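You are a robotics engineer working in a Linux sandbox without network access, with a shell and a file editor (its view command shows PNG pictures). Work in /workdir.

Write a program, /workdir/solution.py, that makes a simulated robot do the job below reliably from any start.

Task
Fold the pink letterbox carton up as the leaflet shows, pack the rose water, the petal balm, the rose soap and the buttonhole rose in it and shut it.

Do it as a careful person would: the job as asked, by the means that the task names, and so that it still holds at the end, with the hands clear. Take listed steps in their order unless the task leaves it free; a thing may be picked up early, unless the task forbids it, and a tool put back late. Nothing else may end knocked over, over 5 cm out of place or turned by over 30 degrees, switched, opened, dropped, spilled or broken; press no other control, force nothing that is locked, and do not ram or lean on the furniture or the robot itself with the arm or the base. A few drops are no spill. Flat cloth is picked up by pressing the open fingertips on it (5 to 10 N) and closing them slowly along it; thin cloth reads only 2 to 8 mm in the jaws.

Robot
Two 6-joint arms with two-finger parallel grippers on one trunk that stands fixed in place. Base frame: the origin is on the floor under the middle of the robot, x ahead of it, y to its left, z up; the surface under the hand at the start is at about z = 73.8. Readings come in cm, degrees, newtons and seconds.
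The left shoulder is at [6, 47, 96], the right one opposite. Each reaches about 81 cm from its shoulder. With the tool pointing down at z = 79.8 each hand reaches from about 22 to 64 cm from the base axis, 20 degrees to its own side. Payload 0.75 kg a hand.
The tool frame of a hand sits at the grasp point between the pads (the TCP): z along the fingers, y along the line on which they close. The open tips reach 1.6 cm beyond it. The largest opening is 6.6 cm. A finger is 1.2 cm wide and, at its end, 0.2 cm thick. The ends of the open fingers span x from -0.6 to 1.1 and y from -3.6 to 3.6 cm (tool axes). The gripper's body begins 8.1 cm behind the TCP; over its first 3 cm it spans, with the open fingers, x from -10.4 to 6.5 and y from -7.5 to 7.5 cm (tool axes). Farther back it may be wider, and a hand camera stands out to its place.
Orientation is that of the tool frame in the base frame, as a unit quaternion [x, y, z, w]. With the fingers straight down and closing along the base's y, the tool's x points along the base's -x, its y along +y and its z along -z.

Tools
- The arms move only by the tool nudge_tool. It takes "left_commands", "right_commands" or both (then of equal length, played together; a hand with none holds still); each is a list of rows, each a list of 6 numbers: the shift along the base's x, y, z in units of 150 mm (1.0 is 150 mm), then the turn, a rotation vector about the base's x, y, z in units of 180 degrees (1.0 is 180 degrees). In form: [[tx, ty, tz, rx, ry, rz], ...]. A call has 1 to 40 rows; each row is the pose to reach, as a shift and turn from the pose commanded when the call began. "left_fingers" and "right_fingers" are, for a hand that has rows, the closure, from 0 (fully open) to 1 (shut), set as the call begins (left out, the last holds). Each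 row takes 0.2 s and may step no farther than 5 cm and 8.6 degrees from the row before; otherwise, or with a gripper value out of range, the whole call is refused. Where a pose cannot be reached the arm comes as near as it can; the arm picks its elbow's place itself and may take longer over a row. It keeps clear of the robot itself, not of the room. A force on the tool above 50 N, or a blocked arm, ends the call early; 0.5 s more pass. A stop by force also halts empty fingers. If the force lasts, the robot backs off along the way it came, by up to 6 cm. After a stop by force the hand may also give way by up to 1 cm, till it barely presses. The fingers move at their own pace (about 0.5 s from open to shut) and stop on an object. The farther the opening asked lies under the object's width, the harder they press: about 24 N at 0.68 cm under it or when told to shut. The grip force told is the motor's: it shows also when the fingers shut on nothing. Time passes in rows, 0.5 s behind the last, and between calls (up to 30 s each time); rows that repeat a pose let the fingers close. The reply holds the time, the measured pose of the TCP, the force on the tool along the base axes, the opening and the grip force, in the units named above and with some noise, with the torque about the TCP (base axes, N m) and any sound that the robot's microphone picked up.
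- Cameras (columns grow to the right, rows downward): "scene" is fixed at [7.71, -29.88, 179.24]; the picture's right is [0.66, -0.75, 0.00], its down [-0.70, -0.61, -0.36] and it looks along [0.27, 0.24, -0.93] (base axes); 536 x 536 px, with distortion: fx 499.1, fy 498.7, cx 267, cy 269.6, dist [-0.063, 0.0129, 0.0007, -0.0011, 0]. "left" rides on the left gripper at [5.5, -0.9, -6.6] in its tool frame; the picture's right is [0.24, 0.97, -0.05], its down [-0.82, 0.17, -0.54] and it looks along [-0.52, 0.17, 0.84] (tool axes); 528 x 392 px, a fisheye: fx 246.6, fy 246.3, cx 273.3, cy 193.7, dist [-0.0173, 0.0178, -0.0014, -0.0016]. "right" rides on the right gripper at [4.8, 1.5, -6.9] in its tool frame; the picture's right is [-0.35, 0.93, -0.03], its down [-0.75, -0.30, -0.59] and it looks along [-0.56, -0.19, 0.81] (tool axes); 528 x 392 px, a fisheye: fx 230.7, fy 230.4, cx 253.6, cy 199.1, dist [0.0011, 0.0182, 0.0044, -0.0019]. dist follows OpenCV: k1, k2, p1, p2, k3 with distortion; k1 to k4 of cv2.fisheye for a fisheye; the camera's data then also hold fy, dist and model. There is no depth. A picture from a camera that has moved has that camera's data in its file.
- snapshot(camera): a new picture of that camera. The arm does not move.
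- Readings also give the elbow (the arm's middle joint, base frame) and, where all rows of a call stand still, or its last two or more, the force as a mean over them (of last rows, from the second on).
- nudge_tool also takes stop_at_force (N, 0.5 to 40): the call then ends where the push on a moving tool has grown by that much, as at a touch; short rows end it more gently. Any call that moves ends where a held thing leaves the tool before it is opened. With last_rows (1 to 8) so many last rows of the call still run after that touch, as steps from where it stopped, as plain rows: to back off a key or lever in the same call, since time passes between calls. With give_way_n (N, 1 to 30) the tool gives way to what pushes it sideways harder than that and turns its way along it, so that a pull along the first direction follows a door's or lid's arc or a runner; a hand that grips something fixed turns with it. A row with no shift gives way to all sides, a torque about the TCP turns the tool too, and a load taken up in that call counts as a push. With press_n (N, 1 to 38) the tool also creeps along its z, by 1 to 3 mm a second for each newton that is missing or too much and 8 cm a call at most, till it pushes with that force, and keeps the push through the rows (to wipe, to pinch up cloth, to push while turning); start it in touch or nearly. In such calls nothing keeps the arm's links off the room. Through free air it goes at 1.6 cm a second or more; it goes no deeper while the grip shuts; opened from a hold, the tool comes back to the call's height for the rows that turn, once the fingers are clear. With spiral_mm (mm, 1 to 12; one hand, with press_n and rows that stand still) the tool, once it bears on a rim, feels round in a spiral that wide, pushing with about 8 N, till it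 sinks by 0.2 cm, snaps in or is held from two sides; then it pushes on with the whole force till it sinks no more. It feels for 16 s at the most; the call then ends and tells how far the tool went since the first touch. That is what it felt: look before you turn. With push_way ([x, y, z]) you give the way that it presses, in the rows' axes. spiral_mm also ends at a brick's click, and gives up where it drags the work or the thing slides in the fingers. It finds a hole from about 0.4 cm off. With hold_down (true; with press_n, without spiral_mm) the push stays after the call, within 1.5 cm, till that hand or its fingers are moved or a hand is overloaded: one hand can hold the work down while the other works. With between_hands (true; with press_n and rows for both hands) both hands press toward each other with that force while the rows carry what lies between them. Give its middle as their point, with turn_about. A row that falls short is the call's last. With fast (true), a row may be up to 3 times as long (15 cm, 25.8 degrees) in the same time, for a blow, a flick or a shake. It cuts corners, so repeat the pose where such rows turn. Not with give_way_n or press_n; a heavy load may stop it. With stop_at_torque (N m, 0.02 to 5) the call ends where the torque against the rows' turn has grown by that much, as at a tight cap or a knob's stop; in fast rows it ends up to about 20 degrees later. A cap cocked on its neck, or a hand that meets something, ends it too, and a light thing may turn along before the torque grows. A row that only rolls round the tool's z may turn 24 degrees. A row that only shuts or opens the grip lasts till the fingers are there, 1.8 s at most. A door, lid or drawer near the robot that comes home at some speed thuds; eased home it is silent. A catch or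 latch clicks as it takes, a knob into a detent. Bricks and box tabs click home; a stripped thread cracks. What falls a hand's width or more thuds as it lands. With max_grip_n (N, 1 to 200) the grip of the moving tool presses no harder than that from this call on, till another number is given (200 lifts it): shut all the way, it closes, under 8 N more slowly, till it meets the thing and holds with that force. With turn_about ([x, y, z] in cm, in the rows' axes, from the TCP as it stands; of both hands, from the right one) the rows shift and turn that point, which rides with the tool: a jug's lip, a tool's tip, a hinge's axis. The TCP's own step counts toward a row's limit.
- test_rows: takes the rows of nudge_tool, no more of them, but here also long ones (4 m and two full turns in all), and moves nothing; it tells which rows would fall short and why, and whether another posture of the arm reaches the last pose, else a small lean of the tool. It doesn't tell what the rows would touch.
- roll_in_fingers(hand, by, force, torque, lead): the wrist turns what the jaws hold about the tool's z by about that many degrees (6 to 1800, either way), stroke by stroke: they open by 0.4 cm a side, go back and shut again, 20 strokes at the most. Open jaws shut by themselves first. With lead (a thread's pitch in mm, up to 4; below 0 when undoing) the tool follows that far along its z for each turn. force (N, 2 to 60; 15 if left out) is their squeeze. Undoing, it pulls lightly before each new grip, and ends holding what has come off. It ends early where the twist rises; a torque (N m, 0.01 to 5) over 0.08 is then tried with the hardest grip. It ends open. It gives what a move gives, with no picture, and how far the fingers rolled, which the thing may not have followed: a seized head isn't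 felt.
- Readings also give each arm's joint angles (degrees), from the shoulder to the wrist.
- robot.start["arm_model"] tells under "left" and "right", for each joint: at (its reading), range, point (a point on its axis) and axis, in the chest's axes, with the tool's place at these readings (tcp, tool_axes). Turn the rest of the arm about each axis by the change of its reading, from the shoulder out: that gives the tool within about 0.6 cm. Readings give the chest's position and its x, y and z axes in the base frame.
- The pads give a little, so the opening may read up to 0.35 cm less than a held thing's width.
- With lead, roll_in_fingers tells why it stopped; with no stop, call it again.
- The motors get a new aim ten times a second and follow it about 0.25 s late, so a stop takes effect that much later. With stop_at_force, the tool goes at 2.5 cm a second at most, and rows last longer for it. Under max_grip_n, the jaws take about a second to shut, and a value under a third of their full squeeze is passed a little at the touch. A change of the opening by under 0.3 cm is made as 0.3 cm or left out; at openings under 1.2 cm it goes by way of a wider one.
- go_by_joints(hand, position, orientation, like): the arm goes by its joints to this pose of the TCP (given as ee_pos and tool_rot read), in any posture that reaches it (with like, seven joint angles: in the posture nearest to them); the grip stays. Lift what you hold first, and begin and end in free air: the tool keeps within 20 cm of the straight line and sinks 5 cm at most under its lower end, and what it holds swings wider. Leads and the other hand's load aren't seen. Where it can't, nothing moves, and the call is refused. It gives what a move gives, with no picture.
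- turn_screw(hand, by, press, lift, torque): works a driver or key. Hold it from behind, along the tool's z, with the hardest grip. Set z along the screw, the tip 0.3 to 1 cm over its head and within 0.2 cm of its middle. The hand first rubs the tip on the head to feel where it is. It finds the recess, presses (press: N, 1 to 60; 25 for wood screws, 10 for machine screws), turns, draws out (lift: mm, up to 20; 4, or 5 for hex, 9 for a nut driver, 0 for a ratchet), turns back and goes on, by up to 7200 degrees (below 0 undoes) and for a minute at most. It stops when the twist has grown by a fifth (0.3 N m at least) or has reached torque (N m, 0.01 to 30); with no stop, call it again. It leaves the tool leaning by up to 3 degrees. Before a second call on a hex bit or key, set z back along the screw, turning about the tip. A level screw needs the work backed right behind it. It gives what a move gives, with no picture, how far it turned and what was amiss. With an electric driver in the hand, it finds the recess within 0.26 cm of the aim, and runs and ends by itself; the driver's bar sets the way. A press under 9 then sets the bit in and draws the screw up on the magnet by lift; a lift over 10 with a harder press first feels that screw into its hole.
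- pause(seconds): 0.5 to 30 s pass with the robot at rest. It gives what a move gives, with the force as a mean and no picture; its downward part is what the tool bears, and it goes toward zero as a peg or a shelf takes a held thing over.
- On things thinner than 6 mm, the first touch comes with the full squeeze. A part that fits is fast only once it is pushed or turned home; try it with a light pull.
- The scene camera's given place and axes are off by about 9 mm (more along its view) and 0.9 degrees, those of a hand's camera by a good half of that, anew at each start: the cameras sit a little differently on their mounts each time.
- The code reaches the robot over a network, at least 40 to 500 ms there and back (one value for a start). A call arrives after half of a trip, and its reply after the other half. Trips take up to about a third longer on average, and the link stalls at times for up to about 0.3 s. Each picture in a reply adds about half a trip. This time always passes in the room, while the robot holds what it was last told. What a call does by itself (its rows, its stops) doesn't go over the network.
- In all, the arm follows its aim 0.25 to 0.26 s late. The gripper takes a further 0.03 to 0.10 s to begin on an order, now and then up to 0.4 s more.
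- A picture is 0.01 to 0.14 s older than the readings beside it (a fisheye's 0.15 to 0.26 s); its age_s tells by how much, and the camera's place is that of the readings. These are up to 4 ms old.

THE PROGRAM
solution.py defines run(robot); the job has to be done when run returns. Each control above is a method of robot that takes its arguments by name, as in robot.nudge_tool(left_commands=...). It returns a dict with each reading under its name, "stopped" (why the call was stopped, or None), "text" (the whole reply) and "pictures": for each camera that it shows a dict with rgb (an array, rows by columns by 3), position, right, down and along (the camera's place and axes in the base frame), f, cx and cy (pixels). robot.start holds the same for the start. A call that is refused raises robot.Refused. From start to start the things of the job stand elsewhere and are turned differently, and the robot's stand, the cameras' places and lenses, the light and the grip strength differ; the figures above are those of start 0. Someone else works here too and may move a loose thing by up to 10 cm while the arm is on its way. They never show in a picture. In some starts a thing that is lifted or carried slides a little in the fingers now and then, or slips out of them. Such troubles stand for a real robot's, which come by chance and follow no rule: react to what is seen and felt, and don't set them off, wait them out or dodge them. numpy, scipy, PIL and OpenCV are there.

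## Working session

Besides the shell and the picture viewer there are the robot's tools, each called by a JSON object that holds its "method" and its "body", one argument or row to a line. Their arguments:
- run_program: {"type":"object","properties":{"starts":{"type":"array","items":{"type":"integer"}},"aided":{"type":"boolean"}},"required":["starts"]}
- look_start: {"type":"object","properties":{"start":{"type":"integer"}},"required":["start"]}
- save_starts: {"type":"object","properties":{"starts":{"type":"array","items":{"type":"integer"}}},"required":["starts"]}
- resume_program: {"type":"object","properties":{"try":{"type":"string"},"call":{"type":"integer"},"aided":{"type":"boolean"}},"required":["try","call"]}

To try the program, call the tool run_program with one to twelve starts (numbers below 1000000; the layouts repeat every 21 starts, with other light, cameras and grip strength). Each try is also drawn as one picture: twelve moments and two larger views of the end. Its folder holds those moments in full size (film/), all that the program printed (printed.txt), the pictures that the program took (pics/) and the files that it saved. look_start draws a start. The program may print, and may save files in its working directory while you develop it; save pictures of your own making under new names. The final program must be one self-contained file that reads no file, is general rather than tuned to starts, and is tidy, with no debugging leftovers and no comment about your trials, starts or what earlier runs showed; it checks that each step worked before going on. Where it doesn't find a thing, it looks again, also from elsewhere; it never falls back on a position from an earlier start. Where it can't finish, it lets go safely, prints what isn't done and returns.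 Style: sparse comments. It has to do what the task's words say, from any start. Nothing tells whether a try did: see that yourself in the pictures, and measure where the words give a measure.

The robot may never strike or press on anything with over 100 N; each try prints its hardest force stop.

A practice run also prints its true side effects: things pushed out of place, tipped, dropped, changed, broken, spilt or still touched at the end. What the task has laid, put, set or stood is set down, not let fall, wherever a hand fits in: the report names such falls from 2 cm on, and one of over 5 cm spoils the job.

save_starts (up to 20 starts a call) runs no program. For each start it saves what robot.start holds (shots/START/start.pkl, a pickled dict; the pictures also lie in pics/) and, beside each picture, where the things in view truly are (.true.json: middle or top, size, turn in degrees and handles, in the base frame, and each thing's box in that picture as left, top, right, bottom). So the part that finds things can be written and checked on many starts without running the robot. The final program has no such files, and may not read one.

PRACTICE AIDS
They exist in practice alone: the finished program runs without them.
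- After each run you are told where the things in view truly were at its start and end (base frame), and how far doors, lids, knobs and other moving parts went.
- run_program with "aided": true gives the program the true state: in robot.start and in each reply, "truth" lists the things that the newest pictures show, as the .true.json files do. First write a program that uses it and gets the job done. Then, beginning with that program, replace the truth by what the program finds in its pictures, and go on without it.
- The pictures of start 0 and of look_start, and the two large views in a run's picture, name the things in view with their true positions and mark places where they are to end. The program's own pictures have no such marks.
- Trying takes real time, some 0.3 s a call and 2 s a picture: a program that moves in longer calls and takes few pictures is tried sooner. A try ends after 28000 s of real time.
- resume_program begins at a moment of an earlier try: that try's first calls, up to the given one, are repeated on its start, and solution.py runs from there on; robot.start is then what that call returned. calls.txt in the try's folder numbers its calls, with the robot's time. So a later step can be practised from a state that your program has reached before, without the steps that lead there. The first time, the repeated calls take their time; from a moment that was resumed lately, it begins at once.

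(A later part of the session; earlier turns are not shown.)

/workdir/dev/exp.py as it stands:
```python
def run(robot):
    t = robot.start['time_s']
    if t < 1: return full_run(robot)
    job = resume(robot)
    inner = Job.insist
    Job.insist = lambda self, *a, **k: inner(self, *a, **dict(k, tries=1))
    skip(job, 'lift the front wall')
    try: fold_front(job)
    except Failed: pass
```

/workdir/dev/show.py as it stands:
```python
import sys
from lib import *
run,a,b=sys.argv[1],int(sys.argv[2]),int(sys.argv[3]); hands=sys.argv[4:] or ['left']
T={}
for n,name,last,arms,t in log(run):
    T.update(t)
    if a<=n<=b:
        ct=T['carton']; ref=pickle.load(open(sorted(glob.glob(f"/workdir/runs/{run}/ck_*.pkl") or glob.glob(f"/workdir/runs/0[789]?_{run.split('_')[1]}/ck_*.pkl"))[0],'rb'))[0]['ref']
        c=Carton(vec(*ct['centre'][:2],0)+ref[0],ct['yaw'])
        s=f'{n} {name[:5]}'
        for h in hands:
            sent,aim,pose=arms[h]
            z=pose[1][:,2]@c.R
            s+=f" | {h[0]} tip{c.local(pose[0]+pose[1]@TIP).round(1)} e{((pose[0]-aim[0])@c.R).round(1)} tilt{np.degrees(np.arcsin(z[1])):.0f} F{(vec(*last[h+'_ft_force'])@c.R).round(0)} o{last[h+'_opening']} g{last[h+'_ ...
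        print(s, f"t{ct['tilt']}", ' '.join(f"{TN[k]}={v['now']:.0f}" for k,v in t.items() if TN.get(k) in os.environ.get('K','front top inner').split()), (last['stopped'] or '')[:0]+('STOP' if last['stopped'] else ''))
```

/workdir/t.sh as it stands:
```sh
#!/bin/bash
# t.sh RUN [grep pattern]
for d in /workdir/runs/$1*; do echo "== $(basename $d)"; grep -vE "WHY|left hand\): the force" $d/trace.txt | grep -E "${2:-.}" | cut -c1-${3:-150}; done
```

{"method": "resume_program", "body": {
  "try": "088_start16",
  "call": 175,
  "aided": true
}}

```text
start 16: the program ran to its end; ended at 450 s after 21 calls; force stops 0; side effects: none; picture: runs/092_start16/film.png
truly, at the start (base frame, cm): pink letterbox carton middle [42.0, 2.1, 73.4], turned 180.0 degrees; rose water middle [38.4, -44.6, 74.7], turned -83.0 degrees; pink letterbox carton inside top [42.0, 2.0, 73.6], turned 180.0 degrees; petal balm middle [34.3, 27.0, 74.5], turned 179.0 degrees; rose soap middle [64.8, 32.3, 74.4], turned -94.0 degrees; buttonhole rose middle [55.3, -29.5, 76.2], turned -62.0 degrees; pink letterbox carton wall top middle [42.1, 16.0, 73.4], turned to -0.0 degrees (shut 90.0, open 0.0); pink letterbox carton front wall middle [42.1, 13.0, 73.4], turned to -0.0 degrees (shut 90.0, open 0.0); pink letterbox carton inner wall middle [42.1, 18.9, 73.4], turned to -0.0 degrees (shut 90.0, open 0.0); pink letterbox carton right front ear middle [29.3, 13.0, 73.4], turned to -0.0 degrees (shut 90.0, open 0.0); pink letterbox carton lid middle [41.9, -19.0, 73.4], turned to 0.0 degrees (shut 90.0, open 0.0); pink letterbox carton right lid wing middle [30.2, -19.3, 73.4], turned to 0.0 degrees (shut 90.0, open 0.0); pink letterbox carton right side middle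 [29.2, 2.2, 73.4], turned to 0.0 degrees (shut 90.0, open 0.0); pink letterbox carton lid flap middle [41.9, -28.8, 73.4], turned to 0.0 degrees (shut 90.0, open 0.0); pink letterbox carton left front ear middle [54.9, 12.8, 73.4], turned to -0.0 degrees (shut 90.0, open 0.0); pink letterbox carton back wall middle [42.0, -8.7, 73.4], turned to -0.0 degrees (shut 90.0, open 0.0)
truly, at the end (base frame, cm): pink letterbox carton middle [42.4, 3.4, 73.4], turned 180.0 degrees; rose water middle [38.4, -44.6, 74.7], turned -83.0 degrees; pink letterbox carton inside top [42.4, 3.2, 73.6], turned 180.0 degrees; petal balm middle [32.0, 30.3, 74.5], turned -141.0 degrees; rose soap middle [64.8, 32.3, 74.4], turned -94.0 degrees; buttonhole rose middle [52.0, -36.2, 76.2], turned -65.0 degrees; pink letterbox carton wall top middle [42.4, 11.2, 78.8], turned to 87.1 degrees (shut 90.0, open 0.0); pink letterbox carton inner wall middle [42.4, 10.9, 76.2], turned to 92.1 degrees (shut 90.0, open 0.0); pink letterbox carton front wall middle [42.4, 11.6, 76.1], turned to 89.5 degrees (shut 90.0, open 0.0); pink letterbox carton left side middle [52.6, 3.4, 76.1], turned to 89.1 degrees (shut 90.0, open 0.0); pink letterbox carton right side middle [32.2, 3.4, 76.1], turned to 89.1 degrees (shut 90.0, open 0.0); pink letterbox carton right back ear middle [30.3, -6.6, 76.1], turned to -40.1 degrees (shut 90.0, open 0.0); pink letterbox carton back wall middle [42.4, -7.4, 73.4], turned to -0.1 degrees (shut 90.0, open 0.0); pink letterbox carton left back ear middle [54.3, -6.8, 76.1], turned to -37.6 degrees (shut 90.0, open 0.0); pink letterbox carton lid middle [42.3, -17.7, 73.4], turned to 0.1 degrees (shut 90.0, open 0.0); pink letterbox carton right lid wing middle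 [30.6, -18.0, 73.4], turned to 0.1 degrees (shut 90.0, open 0.0)
truly, parts that move: pink letterbox carton wall top turns from 90 (shut) to 0 (open) degrees: -0 at the start, -0 to 87.1 on the way, 87.1 at the end; pink letterbox carton front wall turns from 90 (shut) to 0 (open) degrees: -0 at the start, -0 to 90.5 on the way, 89.5 at the end; pink letterbox carton inner wall turns from 90 (shut) to 0 (open) degrees: -0 at the start, -0 to 122.9 on the way, 92.1 at the end; pink letterbox carton right front ear turns from 90 (shut) to 0 (open) degrees: -0 at the start, -0 to 90.7 on the way, 89.6 at the end; pink letterbox carton lid turns from 90 (shut) to 0 (open) degrees: 0 at the start, 0 to 0.1 on the way, 0.1 at the end; pink letterbox carton right lid wing turns from 90 (shut) to 0 (open) degrees: 0 at the start, 0 to 0.1 on the way, 0.1 at the end; pink letterbox carton right side turns from 90 (shut) to 0 (open) degrees: 0 at the start, 0 to 89.1 on the way, 89.1 at the end; pink letterbox carton lid flap turns from 90 (shut) to 0 (open) degrees: 0 at the start, 0 to 0 on the way, 0 at the end
```

```bash
cd /workdir/dev && export OMP_NUM_THREADS=1 OPENBLAS_NUM_THREADS=1; ../t.sh 092; python3 show.py 092_start16 184 192 left right | grep -v "snaps" | sed 's/nudge | . //' | cut -c1-200
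```

```text
== 092_start16
resumed /workdir/runs/088_start16/ck_175.pkl
  ease 15.0 0.85
  ease 5.5 1.18
  !! 192 {'heard': 'click, click'}
449s lock the front [196] c42.4,3.4 y180 front=90 inner=92 fe-=90 side-=89 fe+=90 side+=89 top=87 a0.54 
184 tip[-6.8 -7.8  2.1] e[-0.1 -0.   0.1] tilt-0 F[-5.  2.  8.] o1.03 g7.9 | r tip[-0.   5.9  0.8] e[-0.2 -0.3  0.2] tilt-35 F[4. 3. 3.] o6.6 g0.0 t0 inner=121 top=55 front=90 
185 tip[-6.8 -7.8  2.1] e[-0.1 -0.   0.1] tilt-0 F[-3.  2.  7.] o0.98 g7.2 | r tip[0.1 6.1 7.9] e[ 0.  -0.1  0.2] tilt-35 F[-5. -4. -4.] o6.6 g0.2 t0 inner=120 top=57 front=90 
186 tip[-6.8 -7.9  2.1] e[-0.1 -0.   0.1] tilt-0 F[-4.  3.  7.] o0.96 g6.2 | r tip[ 7.  -9.7  6.9] e[ 0.1 -0.1 -0.4] tilt-70 F[5. 8. 4.] o0.0 g21.4 t0 inner=120 top=58 front=90 
187 tip[-6.7 -7.9  1. ] e[-0.  -0.1 -0.5] tilt-0 F[ 5. -5.  8.] o0.84 g17.2 | r tip[ 7.  -9.6  6.1] e[ 0.2 -0.1  0.3] tilt-70 F[ 5.  6. 22.] o0.0 g21.1 t0 inner=116 top=64 front=90 
188 tip[-6.7 -7.9  1. ] e[-0.  -0.1 -0.5] tilt-0 F[ 3. -5.  8.] o0.84 g17.5 | r tip[ 7.  -9.6  6.1] e[ 0.1 -0.1  0.3] tilt-70 F[ 5.  5. 26.] o0.0 g21.2 t0 inner=116 top=64 front=90 
189 tip[-6.8 -7.9  1. ] e[-0.  -0.1 -0.5] tilt-0 F[ 5. -5.  8.] o0.84 g17.2 | r tip[ 7.  -9.7  6.1] e[ 0.1 -0.1  0.3] tilt-70 F[ 4.  4. 31.] o0.0 g20.9 t0 inner=114 top=66 front=90 
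190 tip[-6.8 -7.9  0.9] e[-0.1 -0.1 -0.6] tilt-0 F[ 3. -3.  7.] o0.85 g17.2 | r tip[ 7.  -9.6  6. ] e[ 0.1 -0.1  0.2] tilt-70 F[ 4.  1. 35.] o0.0 g20.7 t0 inner=111 top=69 front=90 
191 tip[-6.8 -7.9  0.9] e[-0.1 -0.1 -0.6] tilt-0 F[ 1. -1. -1.] o0.85 g16.6 | r tip[ 7.  -9.6  6. ] e[ 0.1 -0.1  0.2] tilt-70 F[ 4.  3. 38.] o0.0 g20.7 t0 inner=108 top=72 front=90 
192 tip[-6.7 -7.6  8.3] e[ 0.   0.2 -0.2] tilt-0 F[ 1. -1. -4.] o3.05 g0.1 | r tip[ 7.  -9.6  5.8] e[ 0.1 -0.   0. ] tilt-70 F[ 4.  2. 34.] o0.0 g21.0 t0 inner=94 top=85 front=90 
```

```bash
cd /workdir && wc -l src/*.py dev/*.py && cat build.sh
```

```text
   170 src/a_geometry.py
   103 src/b_carton.py
    68 src/c_blank.py
   209 src/d_arms.py
    94 src/e_calibrate.py
   128 src/f_track.py
    95 src/g_gifts.py
    86 src/g_grips.py
   206 src/h_job.py
   291 src/i_fold.py
   221 src/j_pack.py
    72 src/k_shut.py
    37 src/l_run.py
    81 dev/aid.py
    27 dev/base0.py
    75 dev/base1.py
   103 dev/devtail.py
     5 dev/ed.py
    25 dev/evg.py
    41 dev/evs.py
    27 dev/evt.py
     9 dev/exp.py
    38 dev/exp_side.py
    48 dev/feas.py
    13 dev/feas2.py
    53 dev/fit1.py
    25 dev/kincal.py
    28 dev/lib.py
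    50 dev/model1.py
    14 dev/q.py
     8 dev/sg.py
    15 dev/show.py
    43 dev/simp.py
   234 dev/steps.py
   234 dev/steps_073.py
    34 dev/util.py
    14 dev/vc.py
    13 dev/vg.py
     9 dev/vl.py
    10 dev/vp.py
    11 dev/vz.py
  3067 total
#!/bin/bash
cd /workdir; cat src/*.py dev/devtail.py dev/aid.py dev/exp.py > solution.py; python3 -m py_compile solution.py
```

```bash
cd /workdir && cat src/i_fold.py
```

```text
# ---------------------------------------------------------------- folding

FRONT_SHUT = {'front': 89.5, 'top': 85, 'inner': 94}
FRONT_SPRUNG = {'front': 51, 'top': 50, 'inner': 55}


def sign(s):
    return '+' if s > 0 else '-'


def facing(normal, toward):
    """Tool axes with the jaws closing along the normal."""
    z = unit(toward - normal * (toward @ normal))
    return np.column_stack([np.cross(normal, z), normal, z])


def pry(job, hand, edge, way, force, arc, attempt):
    """Catch an edge that lies on the table with one pad and lift it along an arc of (rise, advance, tilt)."""
    def pad(advance, rise=0.0, tilt=10, push=(0, 0, 0)):
        return job.tip(edge + advance * w + rise * UP, way * tilt, -2.97 * way, push)

    w, gap, force = way * Y, 0.6 + 0.3 * attempt, force * (1 + attempt / 3)
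    across = np.cross(UP, unit((edge - job.carton.local(shoulder(hand.name))) * [1, 1, 0]))
    across *= 2 * np.sign(across @ w)
    hand.travel(pad(-gap, 2), pad(-gap, 1), jaws=5.94)
    free = hand.arm.lag[2]
    hand.move(pad(-gap), pad(-gap, -0.4, push=-8 * UP), step=0.4)
    edge = edge + np.clip(hand.arm.lag[2] - 0.4 - free, -1, 0.1) * UP
    print('  level', (hand.arm.lag[2] - 0.4).round(2), free.round(2), hand.arm.load)  # dev
    hand.move(pad(-gap, 1), pad(-gap), pad(-gap, push=-3 * UP), pad(-gap, push=3 * w - 3 * UP), pad(0, push=3 * w - 3 * UP),
              pad(0, push=max(4, force) * w - 2 * UP + across), step=0.4, braced=True)
    hand.move(*[pad(0, push=force * w - UP + across)] * 2, *[pad(d, h, tilt, force * w + across) for h, d, tilt in arc],
              step=arc[-1][0] / 17, rest=8, jaws=0, grip=force + 1.5)
    return pad


def hold_blank(job):
    job.rear.hold_down((0, 6, 0), frame(lean(-Y, 35), Y))


def hold_tray(job):
    job.fore.hold_down((0, 0, 0), job.axes(lean(vec(-0.4 * job.near, 1, 0), 22)))


def raise_side(job, s):
    """Break a side's crease by its ear, then fold it far enough over that it springs back to upright."""
    hand, wall, ear = job.fore, 'side' + sign(s), 'front ear' + sign(s)

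    def by_ear(a, force=0):
        shape = FLAT.folded({wall: a, ear: 72})
        p = shape.on(ear, 13.8 * s, -11.4)
        R = facing(-job.near * shape.poses[ear][1][:, 2], rot(Y, -0.45 * s * a) @ lean(Y, 18))
        return tip_at(p, R, 0, force * unit(np.cross(-s * Y, p - 10.15 * s * X)))

    def behind(a, r=4.5, inward=0, down=0, yaw=0):
        p = FLAT.folded({wall: a}).on(wall, (10.15 + r) * s, -6.2, -HALF) + 0.6 * sin(yaw) * s * X
        R = facing(-job.near * s * rot(UP, s * yaw) @ X, lean(Y, 18 - yaw / 8 + (s != job.near) * max(0, 70 - a) / 8))
        return tip_at(p, R, -2.64 * job.near, (-inward * s, 0, -down))

    def start(attempt):
        hold_blank(job)
        if job.angle(ear) < 20:
            pad = pry(job, hand, vec(12.6 * s, -13.8, 0), 1, 2, ((1.04, 0.09, 10), (1.85, 0.29, 16), (2.63, 0.61, 23), (3.18, 0.91, 28)), attempt)
            hand.move(pad(-1, 3, 28), jaws=5.94, braced=True)
        else:
            hand.travel(job.tip((12.6 * s, -14.8, 3), 28, -2.97), jaws=5.94)
        hand.move(*[job.tip((12.6 * s, y, 1.1), 28, -2.97) for y in (-14.8, -12.8)], by_ear(0))
        hand.pinch(grip=14)
        hand.move(*[by_ear(a, 5) for a in (3, 10, 20, 30)], *[by_ear(a, 4) for a in (40, 50, 65)], step=0.6, rest=8, braced=True)
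        hand.move(by_ear(45), braced=True)
        hand.let_go(1.7, hand.here(back=4), hand.here(back=4, up=4))

    def overfold(attempt):
        hold_blank(job)
        now = job.angle(wall)
        hand.travel(behind(now - 14, 5.8), height=10, step=1.5, jaws=5.3)
        hand.move(*[behind(a, r, 3) for a, r in ((15, 4.5), (35, 4.3), (50, 4), (70, 3.5)) if a > now - 25], behind(86, 3, 3), braced=True)
        if job.angle(ear) > 0:
            hand.move(*[behind(88, 3, 3, yaw=yaw) for yaw in (30, 55, 76)], rest=3, braced=True)
            hand.move(*[behind(88, 3, 3, yaw=yaw) for yaw in (55, 30)], braced=True)
        end = 158 + 4 * attempt
        hand.move(behind(90, 4.5, 3), behind(110, 4.5, 4, 2), behind(125, 4.5, 5, 5), behind(142, 4.5, 5, 11), behind(end, 4.5, 5, 18),
                  step=0.6, braced=True)
        short = hand.arm.lag[2]
        hand.move(behind(end, 4.5, 5, 18 + np.clip(12 * short, -6, 12)), rest=22, braced=True)
        print('  side', short.round(2), (hand.arm.pose[0][2] - hand.arm.aim[0][2]).round(2), hand.arm.load, tr())  # dev
        hand.move(*[behind(a) for a in (140, 120, 100, 80, 65)], braced=True)
        hand.move(hand.here(up=7), step=2)

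    job.insist('lift a side', start, lambda: job.angle(wall) > 15, {wall: 28, ear: 40})
    job.insist('stand a side up', overfold, lambda: job.angle(wall) > 84, {wall: 91, ear: -30, 'back ear' + sign(s): -38})


def fold_ear(job, end, s):
    """Sweep an ear in, far enough that it springs back to square."""
    wall, ear = 'side' + sign(s), f'{end} ear' + sign(s)
    hand, k, hold = (job.fore, -1, lambda: hold_blank(job)) if end == 'front' else (job.rear, 1, lambda: press_front_wall(job))

    def behind(a):
        yaw = np.clip(0.75 * a, -10, 97)
        R = frame(lean(-k * Y, 8 + max(a, 0) / 11), vec(-s * sin(yaw), k * cos(yaw), 0))
        return tip_at(FLAT.folded({wall: 88, ear: a}).on(ear, 11.2 * s, 12.1 * k, -0.25), R, 1.5 * k * s)

    def sweep(attempt):
        hold()
        start = min(job.angle(ear) - 20, 55)
        hand.travel(behind(start), jaws=3)
        hand.move(*[behind(a) for a in (0, 25, 50, 70, 90, 110, 130, 153 + 7 * k + 5 * attempt) if a > start], rest=20)
        hand.move(*[behind(a) for a in (120, 95, 72)], step=1.5)
        hand.move(hand.here(up=9), step=2)

    job.insist(f'fold a {end} ear in', sweep, lambda: job.angle(ear) > 78 + 4 * k, {ear: 86} | ({wall: 85} if end == 'front' else {}))


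def fold_front(job):
    """Raise the front wall and roll its top and inner wall in over the ears until the tabs click into their slots."""
    hand, rear, x, locked = job.fore, job.rear, -6.8 * job.near, []

    def curled(a, t):
        return FLAT.folded({'front': a, 'top': t / 2, 'inner': t / 2})

    def by_end(a, t):
        shape = curled(a, t)
        return tip_at(shape.on('inner', 0, -17.6), job.axes(shape.poses['inner'][1][:, 1]))

    def behind(a, t, off=0):
        return job.tip(curled(a, t).on('inner', x, -16.5, -0.2) - off * Y, 48, 1.8)

    def astride(a, height, tilt, down=0, off=0, jaws=3.6):
        """Waypoint with the outer fingertip on the front wall, while the other one bears on the inner wall."""
        return job.tip(curled(a, 0).on('front', x, -8.15 - height, -HALF) - off * Y, tilt, -jaws / 2, vec(0, down / 3, -down))

    def over_top(y, height, down=0):
        """The back of the lower finger lies level here; a fingertip would wedge itself into the crease."""
        return job.tip((-x, y, height), -70, 0, vec(0, down / 6, -down))

    def start(attempt):
        hold_blank(job)
        if job.angle('front', 'top', 'inner') < 15:
            pad = pry(job, hand, vec(0, -19.3, 0), 1, 7, ((1, 0.05, 10), (2, 0.3, 10), (2.9, 0.7, 10), (3.5, 1.2, 10), (3.9, 2, 14)), attempt)
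            hand.move(pad(-1, 3, 30), jaws=5.94, braced=True)
        else:
            hand.travel(job.tip((0, -20.3, 3), 30, -2.97), jaws=5.94)
        hand.move(*[job.tip((0, y, 0.75), 35, -2.97) for y in (-20.3, -18.5)], by_end(2, 50), step=0.7)
        hand.pinch(grip=20)
        hand.move(by_end(30, 40), by_end(50, 40), by_end(70, 35), by_end(85, 25), step=0.6, rest=5)
        hand.move(by_end(65, 45), by_end(45, 65), by_end(42, 45))
        hand.let_go(3, hand.here(back=4.5))

    def roll():
        hold_blank(job)
        now, curl = job.angle('front') - 3, job.angle('top', 'inner')
        if curl < 70:
            hand.travel(behind(now, curl, off=5), height=12, jaws=3.6)
            hand.move(behind(now, curl), behind(60, 30), behind(80, 40), astride(90, 4.6, 48, 2), step=0.7, braced=True)
        else:
            hand.travel(astride(now, 6.5, 60, off=2.5), height=12, jaws=3.6)
            hand.move(astride(now, 4.2, 60), astride(70, 4, 50, 1), step=0.7, braced=True)
        hand.move(astride(90, 3.8, 35, 5), astride(90, 3.2, 15, 6), astride(90, 2.6, 0, 6), step=0.5, braced=True)
        hand.move(astride(90, 2.2, -8, 5, off=0.45, jaws=2.9), other=[rear.here(push=-12 * UP)], step=0.5, jaws=2.9)
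        for tilt in (6, 10, 14):
            # As the hand tips back, the inner pad lifts the tabs over the bottom.
            hand.move(hand.here(), job.tip((x, -7.6, 1.7), -7), job.tip((x, -7.9, 2), tilt), job.tip((x, -7.8, 2)), step=0.3, rest=2, jaws=0)
            if 0.6 < hand.arm.opening < 1.25:
                return
        raise Missed('the inner wall does not go in')

    def lock(attempt):
        job.rig.heard = ''
        if front_stands(job):
            hand.hold_front_wall(x)
        else:
            roll()
        hand.holds = 'wall'
        hand.ease_grip(6)
        rear.release()
        rear.travel(over_top(2, 8), over_top(-9.6, 7.3), height=10, step=2, jaws=0)
        rear.move(over_top(-9.6, 6.3), over_top(-9.6, 5.8, 16 + 2 * attempt), other=[hand.here(), hand.here(up=-0.5, push=-8 * UP)], step=0.4, rest=6)
        for F in (22, 28, 34): rear.move(over_top(-9.6, 5.8, F), rest=4)  # dev
        hand.release()
        rear.move(over_top(-9.6, 6), over_top(-9.6, 7.5), over_top(0, 9), over_top(0, 13), step=1.5)
        locked.append('click' in job.rig.heard or len(locked) > 1)

    job.insist('lift the front wall', start, lambda: job.angle('front') > 22, {'front': 38, 'top': 18, 'inner': 14})
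    job.insist('lock the front wall', lock, lambda: front_stands(job) and any(locked[-1:]), FRONT_SHUT, FRONT_SPRUNG, tries=6)
    job.carton = job.carton.folded({name + s: 90 for name in ('side', 'front ear') for s in '+-'})


def front_stands(job):
    return job.angle('front') > 82 and job.angle('top', 'inner') > 165


def press_front_wall(job):
    job.fore.hold_front_wall()
    job.fore.move(job.fore.here(push=-12 * UP))


def by_flap(job, back, lid, flap, along=2.7, x=0.0, lift=0.0):
    """Waypoint with the jaws on the flap; the lid's angle counts from the table."""
    shape = FLAT.folded({'back': back, 'lid': lid - back, 'flap': flap})
    return tip_at(shape.on('flap', x * job.near, 28.7 + along), job.axes(-shape.poses['flap'][1][:, 1]), 0, lift * UP)


def take_flap(job, x=0.0):
    now = job.angle('back'), job.angle('back', 'lid'), job.angle('flap')
    job.rear.travel(by_flap(job, *now, 8, x), by_flap(job, *now, x=x), height=12, step=2, jaws=5.5)
    job.rear.pinch()


def raise_back(job):
    """Pull the back wall up by the lid, which breaks the creases of both."""
    hand, x = job.rear, -4 * job.near

    def pull(attempt):
        hold_tray(job)
        if job.angle('back', 'lid', 'flap') > 40:
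            take_flap(job, 6)
        else:
            if job.angle('back', 'lid') < 4:
                arc = [(h, h * h / 38, max(10, 3.5 * h - 21)) for h in (1, 2, 4, 6, 8, 10, 12, 14)]
                pad = pry(job, hand, vec(x, 33.2, 0), -1, 3, arc, attempt)
                hand.move(*[hand.here()] * 3, pad(-5.3, 16.2, 28), pad(-1, 1, 35), jaws=5.94, braced=True)
            else:
                hand.travel(job.tip((x, 34.2, 1), -35, 2.97), height=14, jaws=5.94)
            hand.move(job.tip((x, 31.7, 1), -40, 2.97), by_flap(job, 0, 20, 25, x=-4), by_flap(job, 0, 35, 10, x=-4), by_flap(job, 0, 50, 0, x=6))
            hand.pinch()
        hand.move(by_flap(job, 0, 70, 0, x=6), by_flap(job, 0, 88, 0, x=6))
        hand.move(*[by_flap(job, a, 88, 0, x=6, lift=6 * cos(a)) for a in (10, 30, 50)], by_flap(job, 70, 100, -12, x=6, lift=5),
                  by_flap(job, 86, 108, -22, x=6, lift=8), step=0.6, rest=10)
        hand.move(by_flap(job, 60, 90, 0, x=6), by_flap(job, 48, 70, 0, x=6), by_flap(job, 45, 60, 0, x=6), step=1.5)
        hand.let_go(OPEN, hand.here(back=5))

    job.insist('raise the back wall', pull, lambda: job.angle('back') > 20, {'back': 37, 'lid': 23, 'flap': 0})


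def bend_wing(job, s):
    """Pinch a wing of the raised lid and roll it in."""
    hand, wing = job.rear, 'wing' + sign(s)

    def on_wing(a, r=3.1, back=0):
        t, R = FLAT.folded(job.carton.angles).poses['lid']
        out, tilt = vec(s * cos(a), 0, sin(a)), 6 + a / 10
        return tip_at(t + R @ (vec(9.7 * s, 25.1 + back, 0) + r * out), R @ frame(-cos(tilt) * Y - sin(tilt) * out, s * job.near * out))

    def roll(attempt):
        hold_tray(job)
        now = job.angle(wing)
        hand.travel(on_wing(now, 3.6, 8), on_wing(now, 3.6, 5), on_wing(now), height=22, step=2, jaws=OPEN)
        hand.pinch()
        hand.move(*[on_wing(a) for a in range(25, 126, 25) if a > now], rest=10)
        hand.move(on_wing(100), on_wing(75))
        hand.move(on_wing(75), on_wing(70, 3.6, 8), step=2.5, jaws=2)

    job.insist('bend a wing in', roll, lambda: job.angle(wing) > 50, {wing: 68, 'back': 37, 'lid': 23})


def bend_flap(job):
    """Fold the flap in while laying the lid back. The flap stays springy, for that is what keeps the lid shut."""
    hand = job.rear

    def fold(attempt):
        hold_tray(job)
        take_flap(job)
        lowering = [by_flap(job, *shape) for shape in ((18, 38, 18), (3, 15, 45)) if shape[1] < job.angle('back', 'lid')]
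        hand.move(*lowering, by_flap(job, 0, 3, 75), by_flap(job, 0, 1, 100), by_flap(job, 0, 1, 122 + 4 * attempt), rest=15)
        hand.move(by_flap(job, 0, 1, 100), by_flap(job, 0, 2, 75))
        hand.let_go(3, by_flap(job, 0, 2, 75, 11))

    job.insist('bend the flap in', fold, lambda: job.angle('flap') > 56 and job.angle('back', 'lid') < 28, {'back': 1, 'lid': 8, 'flap': 66})


def crease_wing(job, s):
    """Press a wing over on to the lying lid, so that it springs back to square."""
    hand, wing = job.rear, 'wing' + sign(s)

    def outside(out, height, down=0.0, above=0.0):
        R = frame(lean(s * X, np.degrees(np.arcsin((height - 0.6) / 6))), Y)
        return tip_at(vec((9.7 + out) * s, 22.5, HALF + height + above), R, 3 * np.sign(s * R[0, 1]), -down * UP)

    def behind(a, down=0.0):
        return outside(3.2 * cos(a), 3.2 * sin(a) + 0.2, down)

    def press(attempt):
        hold_tray(job)
        hand.travel(outside(3.3, 3, above=7), outside(3.3, 3), step=1.5, jaws=6)
        hand.move(*[behind(a) for a in (70, 90, 110, 130, 150)], behind(170, 3 + 6 * attempt), step=0.7, rest=20)
        hand.move(behind(140), behind(110), behind(85), outside(1, 3, above=9), step=1.5)

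    job.insist('crease a wing', press, lambda: job.angle(wing) > 84, {wing: 93, 'lid': 5})
```

```bash
cd /workdir && cat src/d_arms.py
```

```text
# ---------------------------------------------------------------- the arms

STIFFNESS = vec(147, 265, 300, 75, 117, 40)
TIP = vec(0.27, 0, 1.6)


def tip_at(point, R, side=0.0, push=(0, 0, 0)):
    """Waypoint that puts the fingertips' middle, or a point that far to its side, on a point."""
    return point - R @ (TIP + side * Y), R, vec(*push)


class Arm:
    """One arm: its calibration and the state of the friction compensation. Poses are true poses of the TCP."""

    def __init__(self, hand, reply):
        self.hand = hand
        self.offsets, self.shift, self.mount = np.zeros(6), np.zeros(3), np.zeros(6)
        self.band = vec(0.16, 1.25, 0.45, 0.15, 0.25, 0.35)
        self.sag = vec(0, 1.45, 0.4, 0, 0, 0)
        self.force, self.grips = np.zeros(3), False
        self.going, self.bias = np.zeros(6), np.zeros(6)
        self.read(reply)
        self.sent = (self.raw[0], DOWN if np.linalg.norm(turn_of(self.raw[1] @ DOWN.T)) < 5 else self.raw[1])
        self.aim = self.pose

    def read(self, reply):
        self.raw = vec(*reply[self.hand + '_ee_pos']), Rotation.from_quat(reply[self.hand + '_tool_rot']).as_matrix()
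        self.q = joints(self.hand, *self.raw)
        self.opening, self.squeeze = reply[self.hand + '_opening'], reply[self.hand + '_finger_force']
        self.load = reply[self.hand + '_ft_force'][2]

    def halt(self, sent=None):
        """Take note that a move has ended early; after a stop the robot commands what keeps the arm in its place."""
        self.sent = sent or arm_chain(self.hand, self.q - self.sag)[2:]
        self.aim, self.force, self.bias, self.going = self.pose, np.zeros(3), np.zeros(6), np.zeros(6)

    @property
    def pose(self):
        _, _, p, R = arm_chain(self.hand, self.q + self.offsets)
        return p + self.shift, R

    @property
    def lag(self):
        return self.pose[0] - self.aim[0]

    def joints_for(self, pose):
        return joints(self.hand, pose[0] - self.shift, pose[1]) - self.offsets

    def give(self, q, force):
        """How far the joints yield when the fingertips push with a force."""
        at = arm_chain(self.hand, q)[2]
        levers = np.array([arm_chain(self.hand, q + 0.1 * e)[2] - at for e in np.eye(6)]) / np.radians(0.1) / 100
        return np.degrees(levers @ force / STIFFNESS)

    def command(self, pose, force):
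        """The pose to send so that the soft, sticky joints go on to the given one and push there with the force."""
        q = self.joints_for(pose)
        self.going = np.clip(self.going + wrap(q - self.joints_for(self.aim)) / 0.12, -1, 1)
        self.aim, self.force = pose, force
        lead = self.band * self.going - self.sag + self.bias + (self.give(q, force) if force.any() else 0)
        return arm_chain(self.hand, q + lead)[2:]

    def route(self, goal, height):
        """Poses that rise to a height, cross over while the wrist turns within its range, and come down on the goal."""
        self.bias = np.zeros(6)
        ends = [(np.r_[p[:2], max(p[2], height)], R) for p, R in (self.aim, goal[:2])]
        a, b = (self.joints_for(pose) for pose in ends)
        poses = ends[:1]
        for t in np.linspace(0, 1, 2 + int(abs(b - a).max() / 24))[1:-1]:
            p, q = ends[0][0] + (ends[1][0] - ends[0][0]) * t, a + (b - a) * t
            for _ in range(4):
                R = arm_chain(self.hand, q + self.offsets)[3]
                q[:3] = (q[:3] + self.joints_for((p, R))[:3]) / 2
            poses.append((p, R))
        return poses + [ends[1], goal]

    def tip(self, side=0.0):
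        p, R = self.pose
        return p + R @ (TIP + side * Y)

    def true_view(self, view):
        """The hand camera's picture with its calibrated place."""
        (p0, R0), (p, R) = self.raw, self.pose
        return view.moved(p + R @ self.mount[:3] - p0, turn_of(R @ turn(self.mount[3:]) @ R0.T), p0)


class Rig:
    """Moves the arms and takes pictures."""

    def __init__(self, robot):
        self.robot = robot
        self.arms = {hand: Arm(hand, robot.start) for hand in HANDS}
        self.scene, self.heard = None, ''

    def call(self, name, **arguments):
        try:
            reply = getattr(self.robot, name)(**arguments)
        except self.robot.Refused as why:
            raise Missed(f'{name} was refused: {why}') from why
        self.heard += str(reply.get('heard', ''))
        if 'left_ee_pos' in reply:
            for arm in self.arms.values():
                arm.read(reply)
        return reply

    def go(self, hand, pose):
        """Go by the joints, which also makes the commanded pose known again; tells whether the robot would."""
        arm = self.arms[hand]
        q = arm.joints_for(pose)
        p, R = arm_chain(hand, q)[2:]
        posture = np.insert(q * [-SIDE[hand], 1, 1, -SIDE[hand], 1, -SIDE[hand]], 2, 0)
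        try:
            reply = self.call('go_by_joints', hand=hand, position=p.tolist(), orientation=Rotation.from_matrix(R).as_quat().tolist(),
                              like=posture.tolist())
        except Missed:
            return False
        arm.halt()
        if not reply['stopped']:
            arm.sent, arm.aim = (p, R), pose
        return not reply['stopped']

    def picture(self, camera):
        return View(self.call('snapshot', camera=camera)['pictures'][camera])

    def view(self, camera):
        """A new picture, with the camera in its calibrated place."""
        view = self.picture(camera)
        if camera in HANDS:
            return self.arms[camera].true_view(view)
        view.p, view.R = self.scene.p, self.scene.R
        return view

    def move(self, paths, step=2.5, rest=0, fingers=None, **options):
        """Take the hands along their waypoints (place, axes and perhaps a push), together; tells why it was stopped, if it was."""
        paths = {hand: path if isinstance(path, list) else [path] for hand, path in paths.items()}
        wanted = {hand: [] for hand in paths}
        for k in range(max(map(len, paths.values())) + rest):
            legs = {hand: ((*self.arms[hand].aim, self.arms[hand].force), (*path[min(k, len(path) - 1)], np.zeros(3)))
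                    for hand, path in paths.items()}
            n = max(1, *(int(np.ceil(max(np.linalg.norm(b[0] - a[0]) / step, np.linalg.norm(turn_of(b[1] @ a[1].T)) / 6,
                                         np.linalg.norm(b[2] - a[2]) / 7))) for a, b in legs.values()))
            for hand, (a, b) in legs.items():
                wanted[hand] += [self.arms[hand].command(between(a, b, t), a[2] + (b[2] - a[2]) * t) for t in np.arange(1, n + 1) / n]
        for hand, closure in (fingers or {}).items():
            options[hand + '_fingers'], self.arms[hand].grips = float(closure), False
        return self.send(wanted, **options)

    def send(self, wanted, **options):
        rows = {hand: [self.arms[hand].sent] for hand in wanted}
        for poses in zip(*wanted.values()):
            legs = {hand: (rows[hand][-1], within_reach(hand, pose)) for hand, pose in zip(wanted, poses)}
            n = max(1, *(int(np.ceil(max(np.linalg.norm(b[0] - a[0]) / 4.8, np.linalg.norm(turn_of(b[1] @ a[1].T)) / 8.2)))
                         for a, b in legs.values()))
            for hand, (a, b) in legs.items():
                rows[hand] += [between(a, b, (i + 1) / n) for i in range(n)]
        done, total = 0, len(rows[hand]) - 1
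        while done < total:
            n = min(40, total - done)
            while any(np.linalg.norm(turn_of(R @ r[done][1].T)) > 100 for r in rows.values() for _, R in r[done:done + n + 1]):
                n -= 1
            for hand, r in rows.items():
                p0, R0 = r[done]
                options[hand + '_commands'] = [np.r_[(p - p0) / 15, turn_of(R @ R0.T) / 180].tolist() for p, R in r[done + 1:done + n + 1]]
            reply = self.call('nudge_tool', **options)
            for hand, r in rows.items():
                self.arms[hand].sent = r[done + n]
            lost = re.search(r'row (\d+) \((\w+) hand\): the held thing left', reply['stopped'] or '')
            if lost and not self.arms[lost[2]].grips:
                return self.resume({hand: r[done + min(int(lost[1]), n):] for hand, r in rows.items()}, **options)
            if reply['stopped']:
                for arm in self.arms.values():
                    arm.halt()
                return reply['stopped']
            short = re.search(r'\(row (\d+): (.*?); short by ([\d.]+) cm', ' '.join(str(v) for k, v in reply.items() if 'out of reach' in k))
            if short:
                for hand, r in rows.items():
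                    a, b = r[done + int(short[1]) - 1], r[done + int(short[1])]
                    missing = float(short[3]) * any(k.startswith(hand + ' hand out') for k in reply)
                    self.arms[hand].halt(between(b, a, min(1, missing / (np.linalg.norm(b[0] - a[0]) + 1e-6))))
                return short[2]
            done += n
        return None

    def resume(self, rest, **options):
        """Go on after a stop that came only because card sprang away from between the jaws."""
        wanted = {hand: rest.get(hand, [arm.sent] * max(map(len, rest.values()))) for hand, arm in self.arms.items()}
        for arm in self.arms.values():
            arm.sent = arm_chain(arm.hand, arm.q - arm.sag)[2:]
        return self.send(wanted, **options)

    def settle(self, *hands, within=0.2, tries=3, most=3.0):
        """Correct the commands until the hands stand where they were aimed; tells whether they do."""
        for attempt in range(tries + 1):
            off = [self.arms[h] for h in hands if np.linalg.norm(self.arms[h].lag) > within]
            if not off or attempt == tries:
                return not off
            for arm in off:
                error = wrap(arm.joints_for((arm.aim[0], arm.pose[1]) if attempt else arm.aim) - arm.q)
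                arm.going = np.where(abs(error) > 0.1, np.sign(error), arm.going)
                arm.bias = np.clip(arm.bias + 0.9 * error, -most, most)
            self.move({arm.hand: arm.aim for arm in off})


def within_reach(hand, pose, reach=REACH):
    p, R = pose
    wrist = p - 19.97 * R[:, 2] - shoulder(hand)
    return p - wrist * max(0.0, 1 - reach / np.linalg.norm(wrist)), R
```

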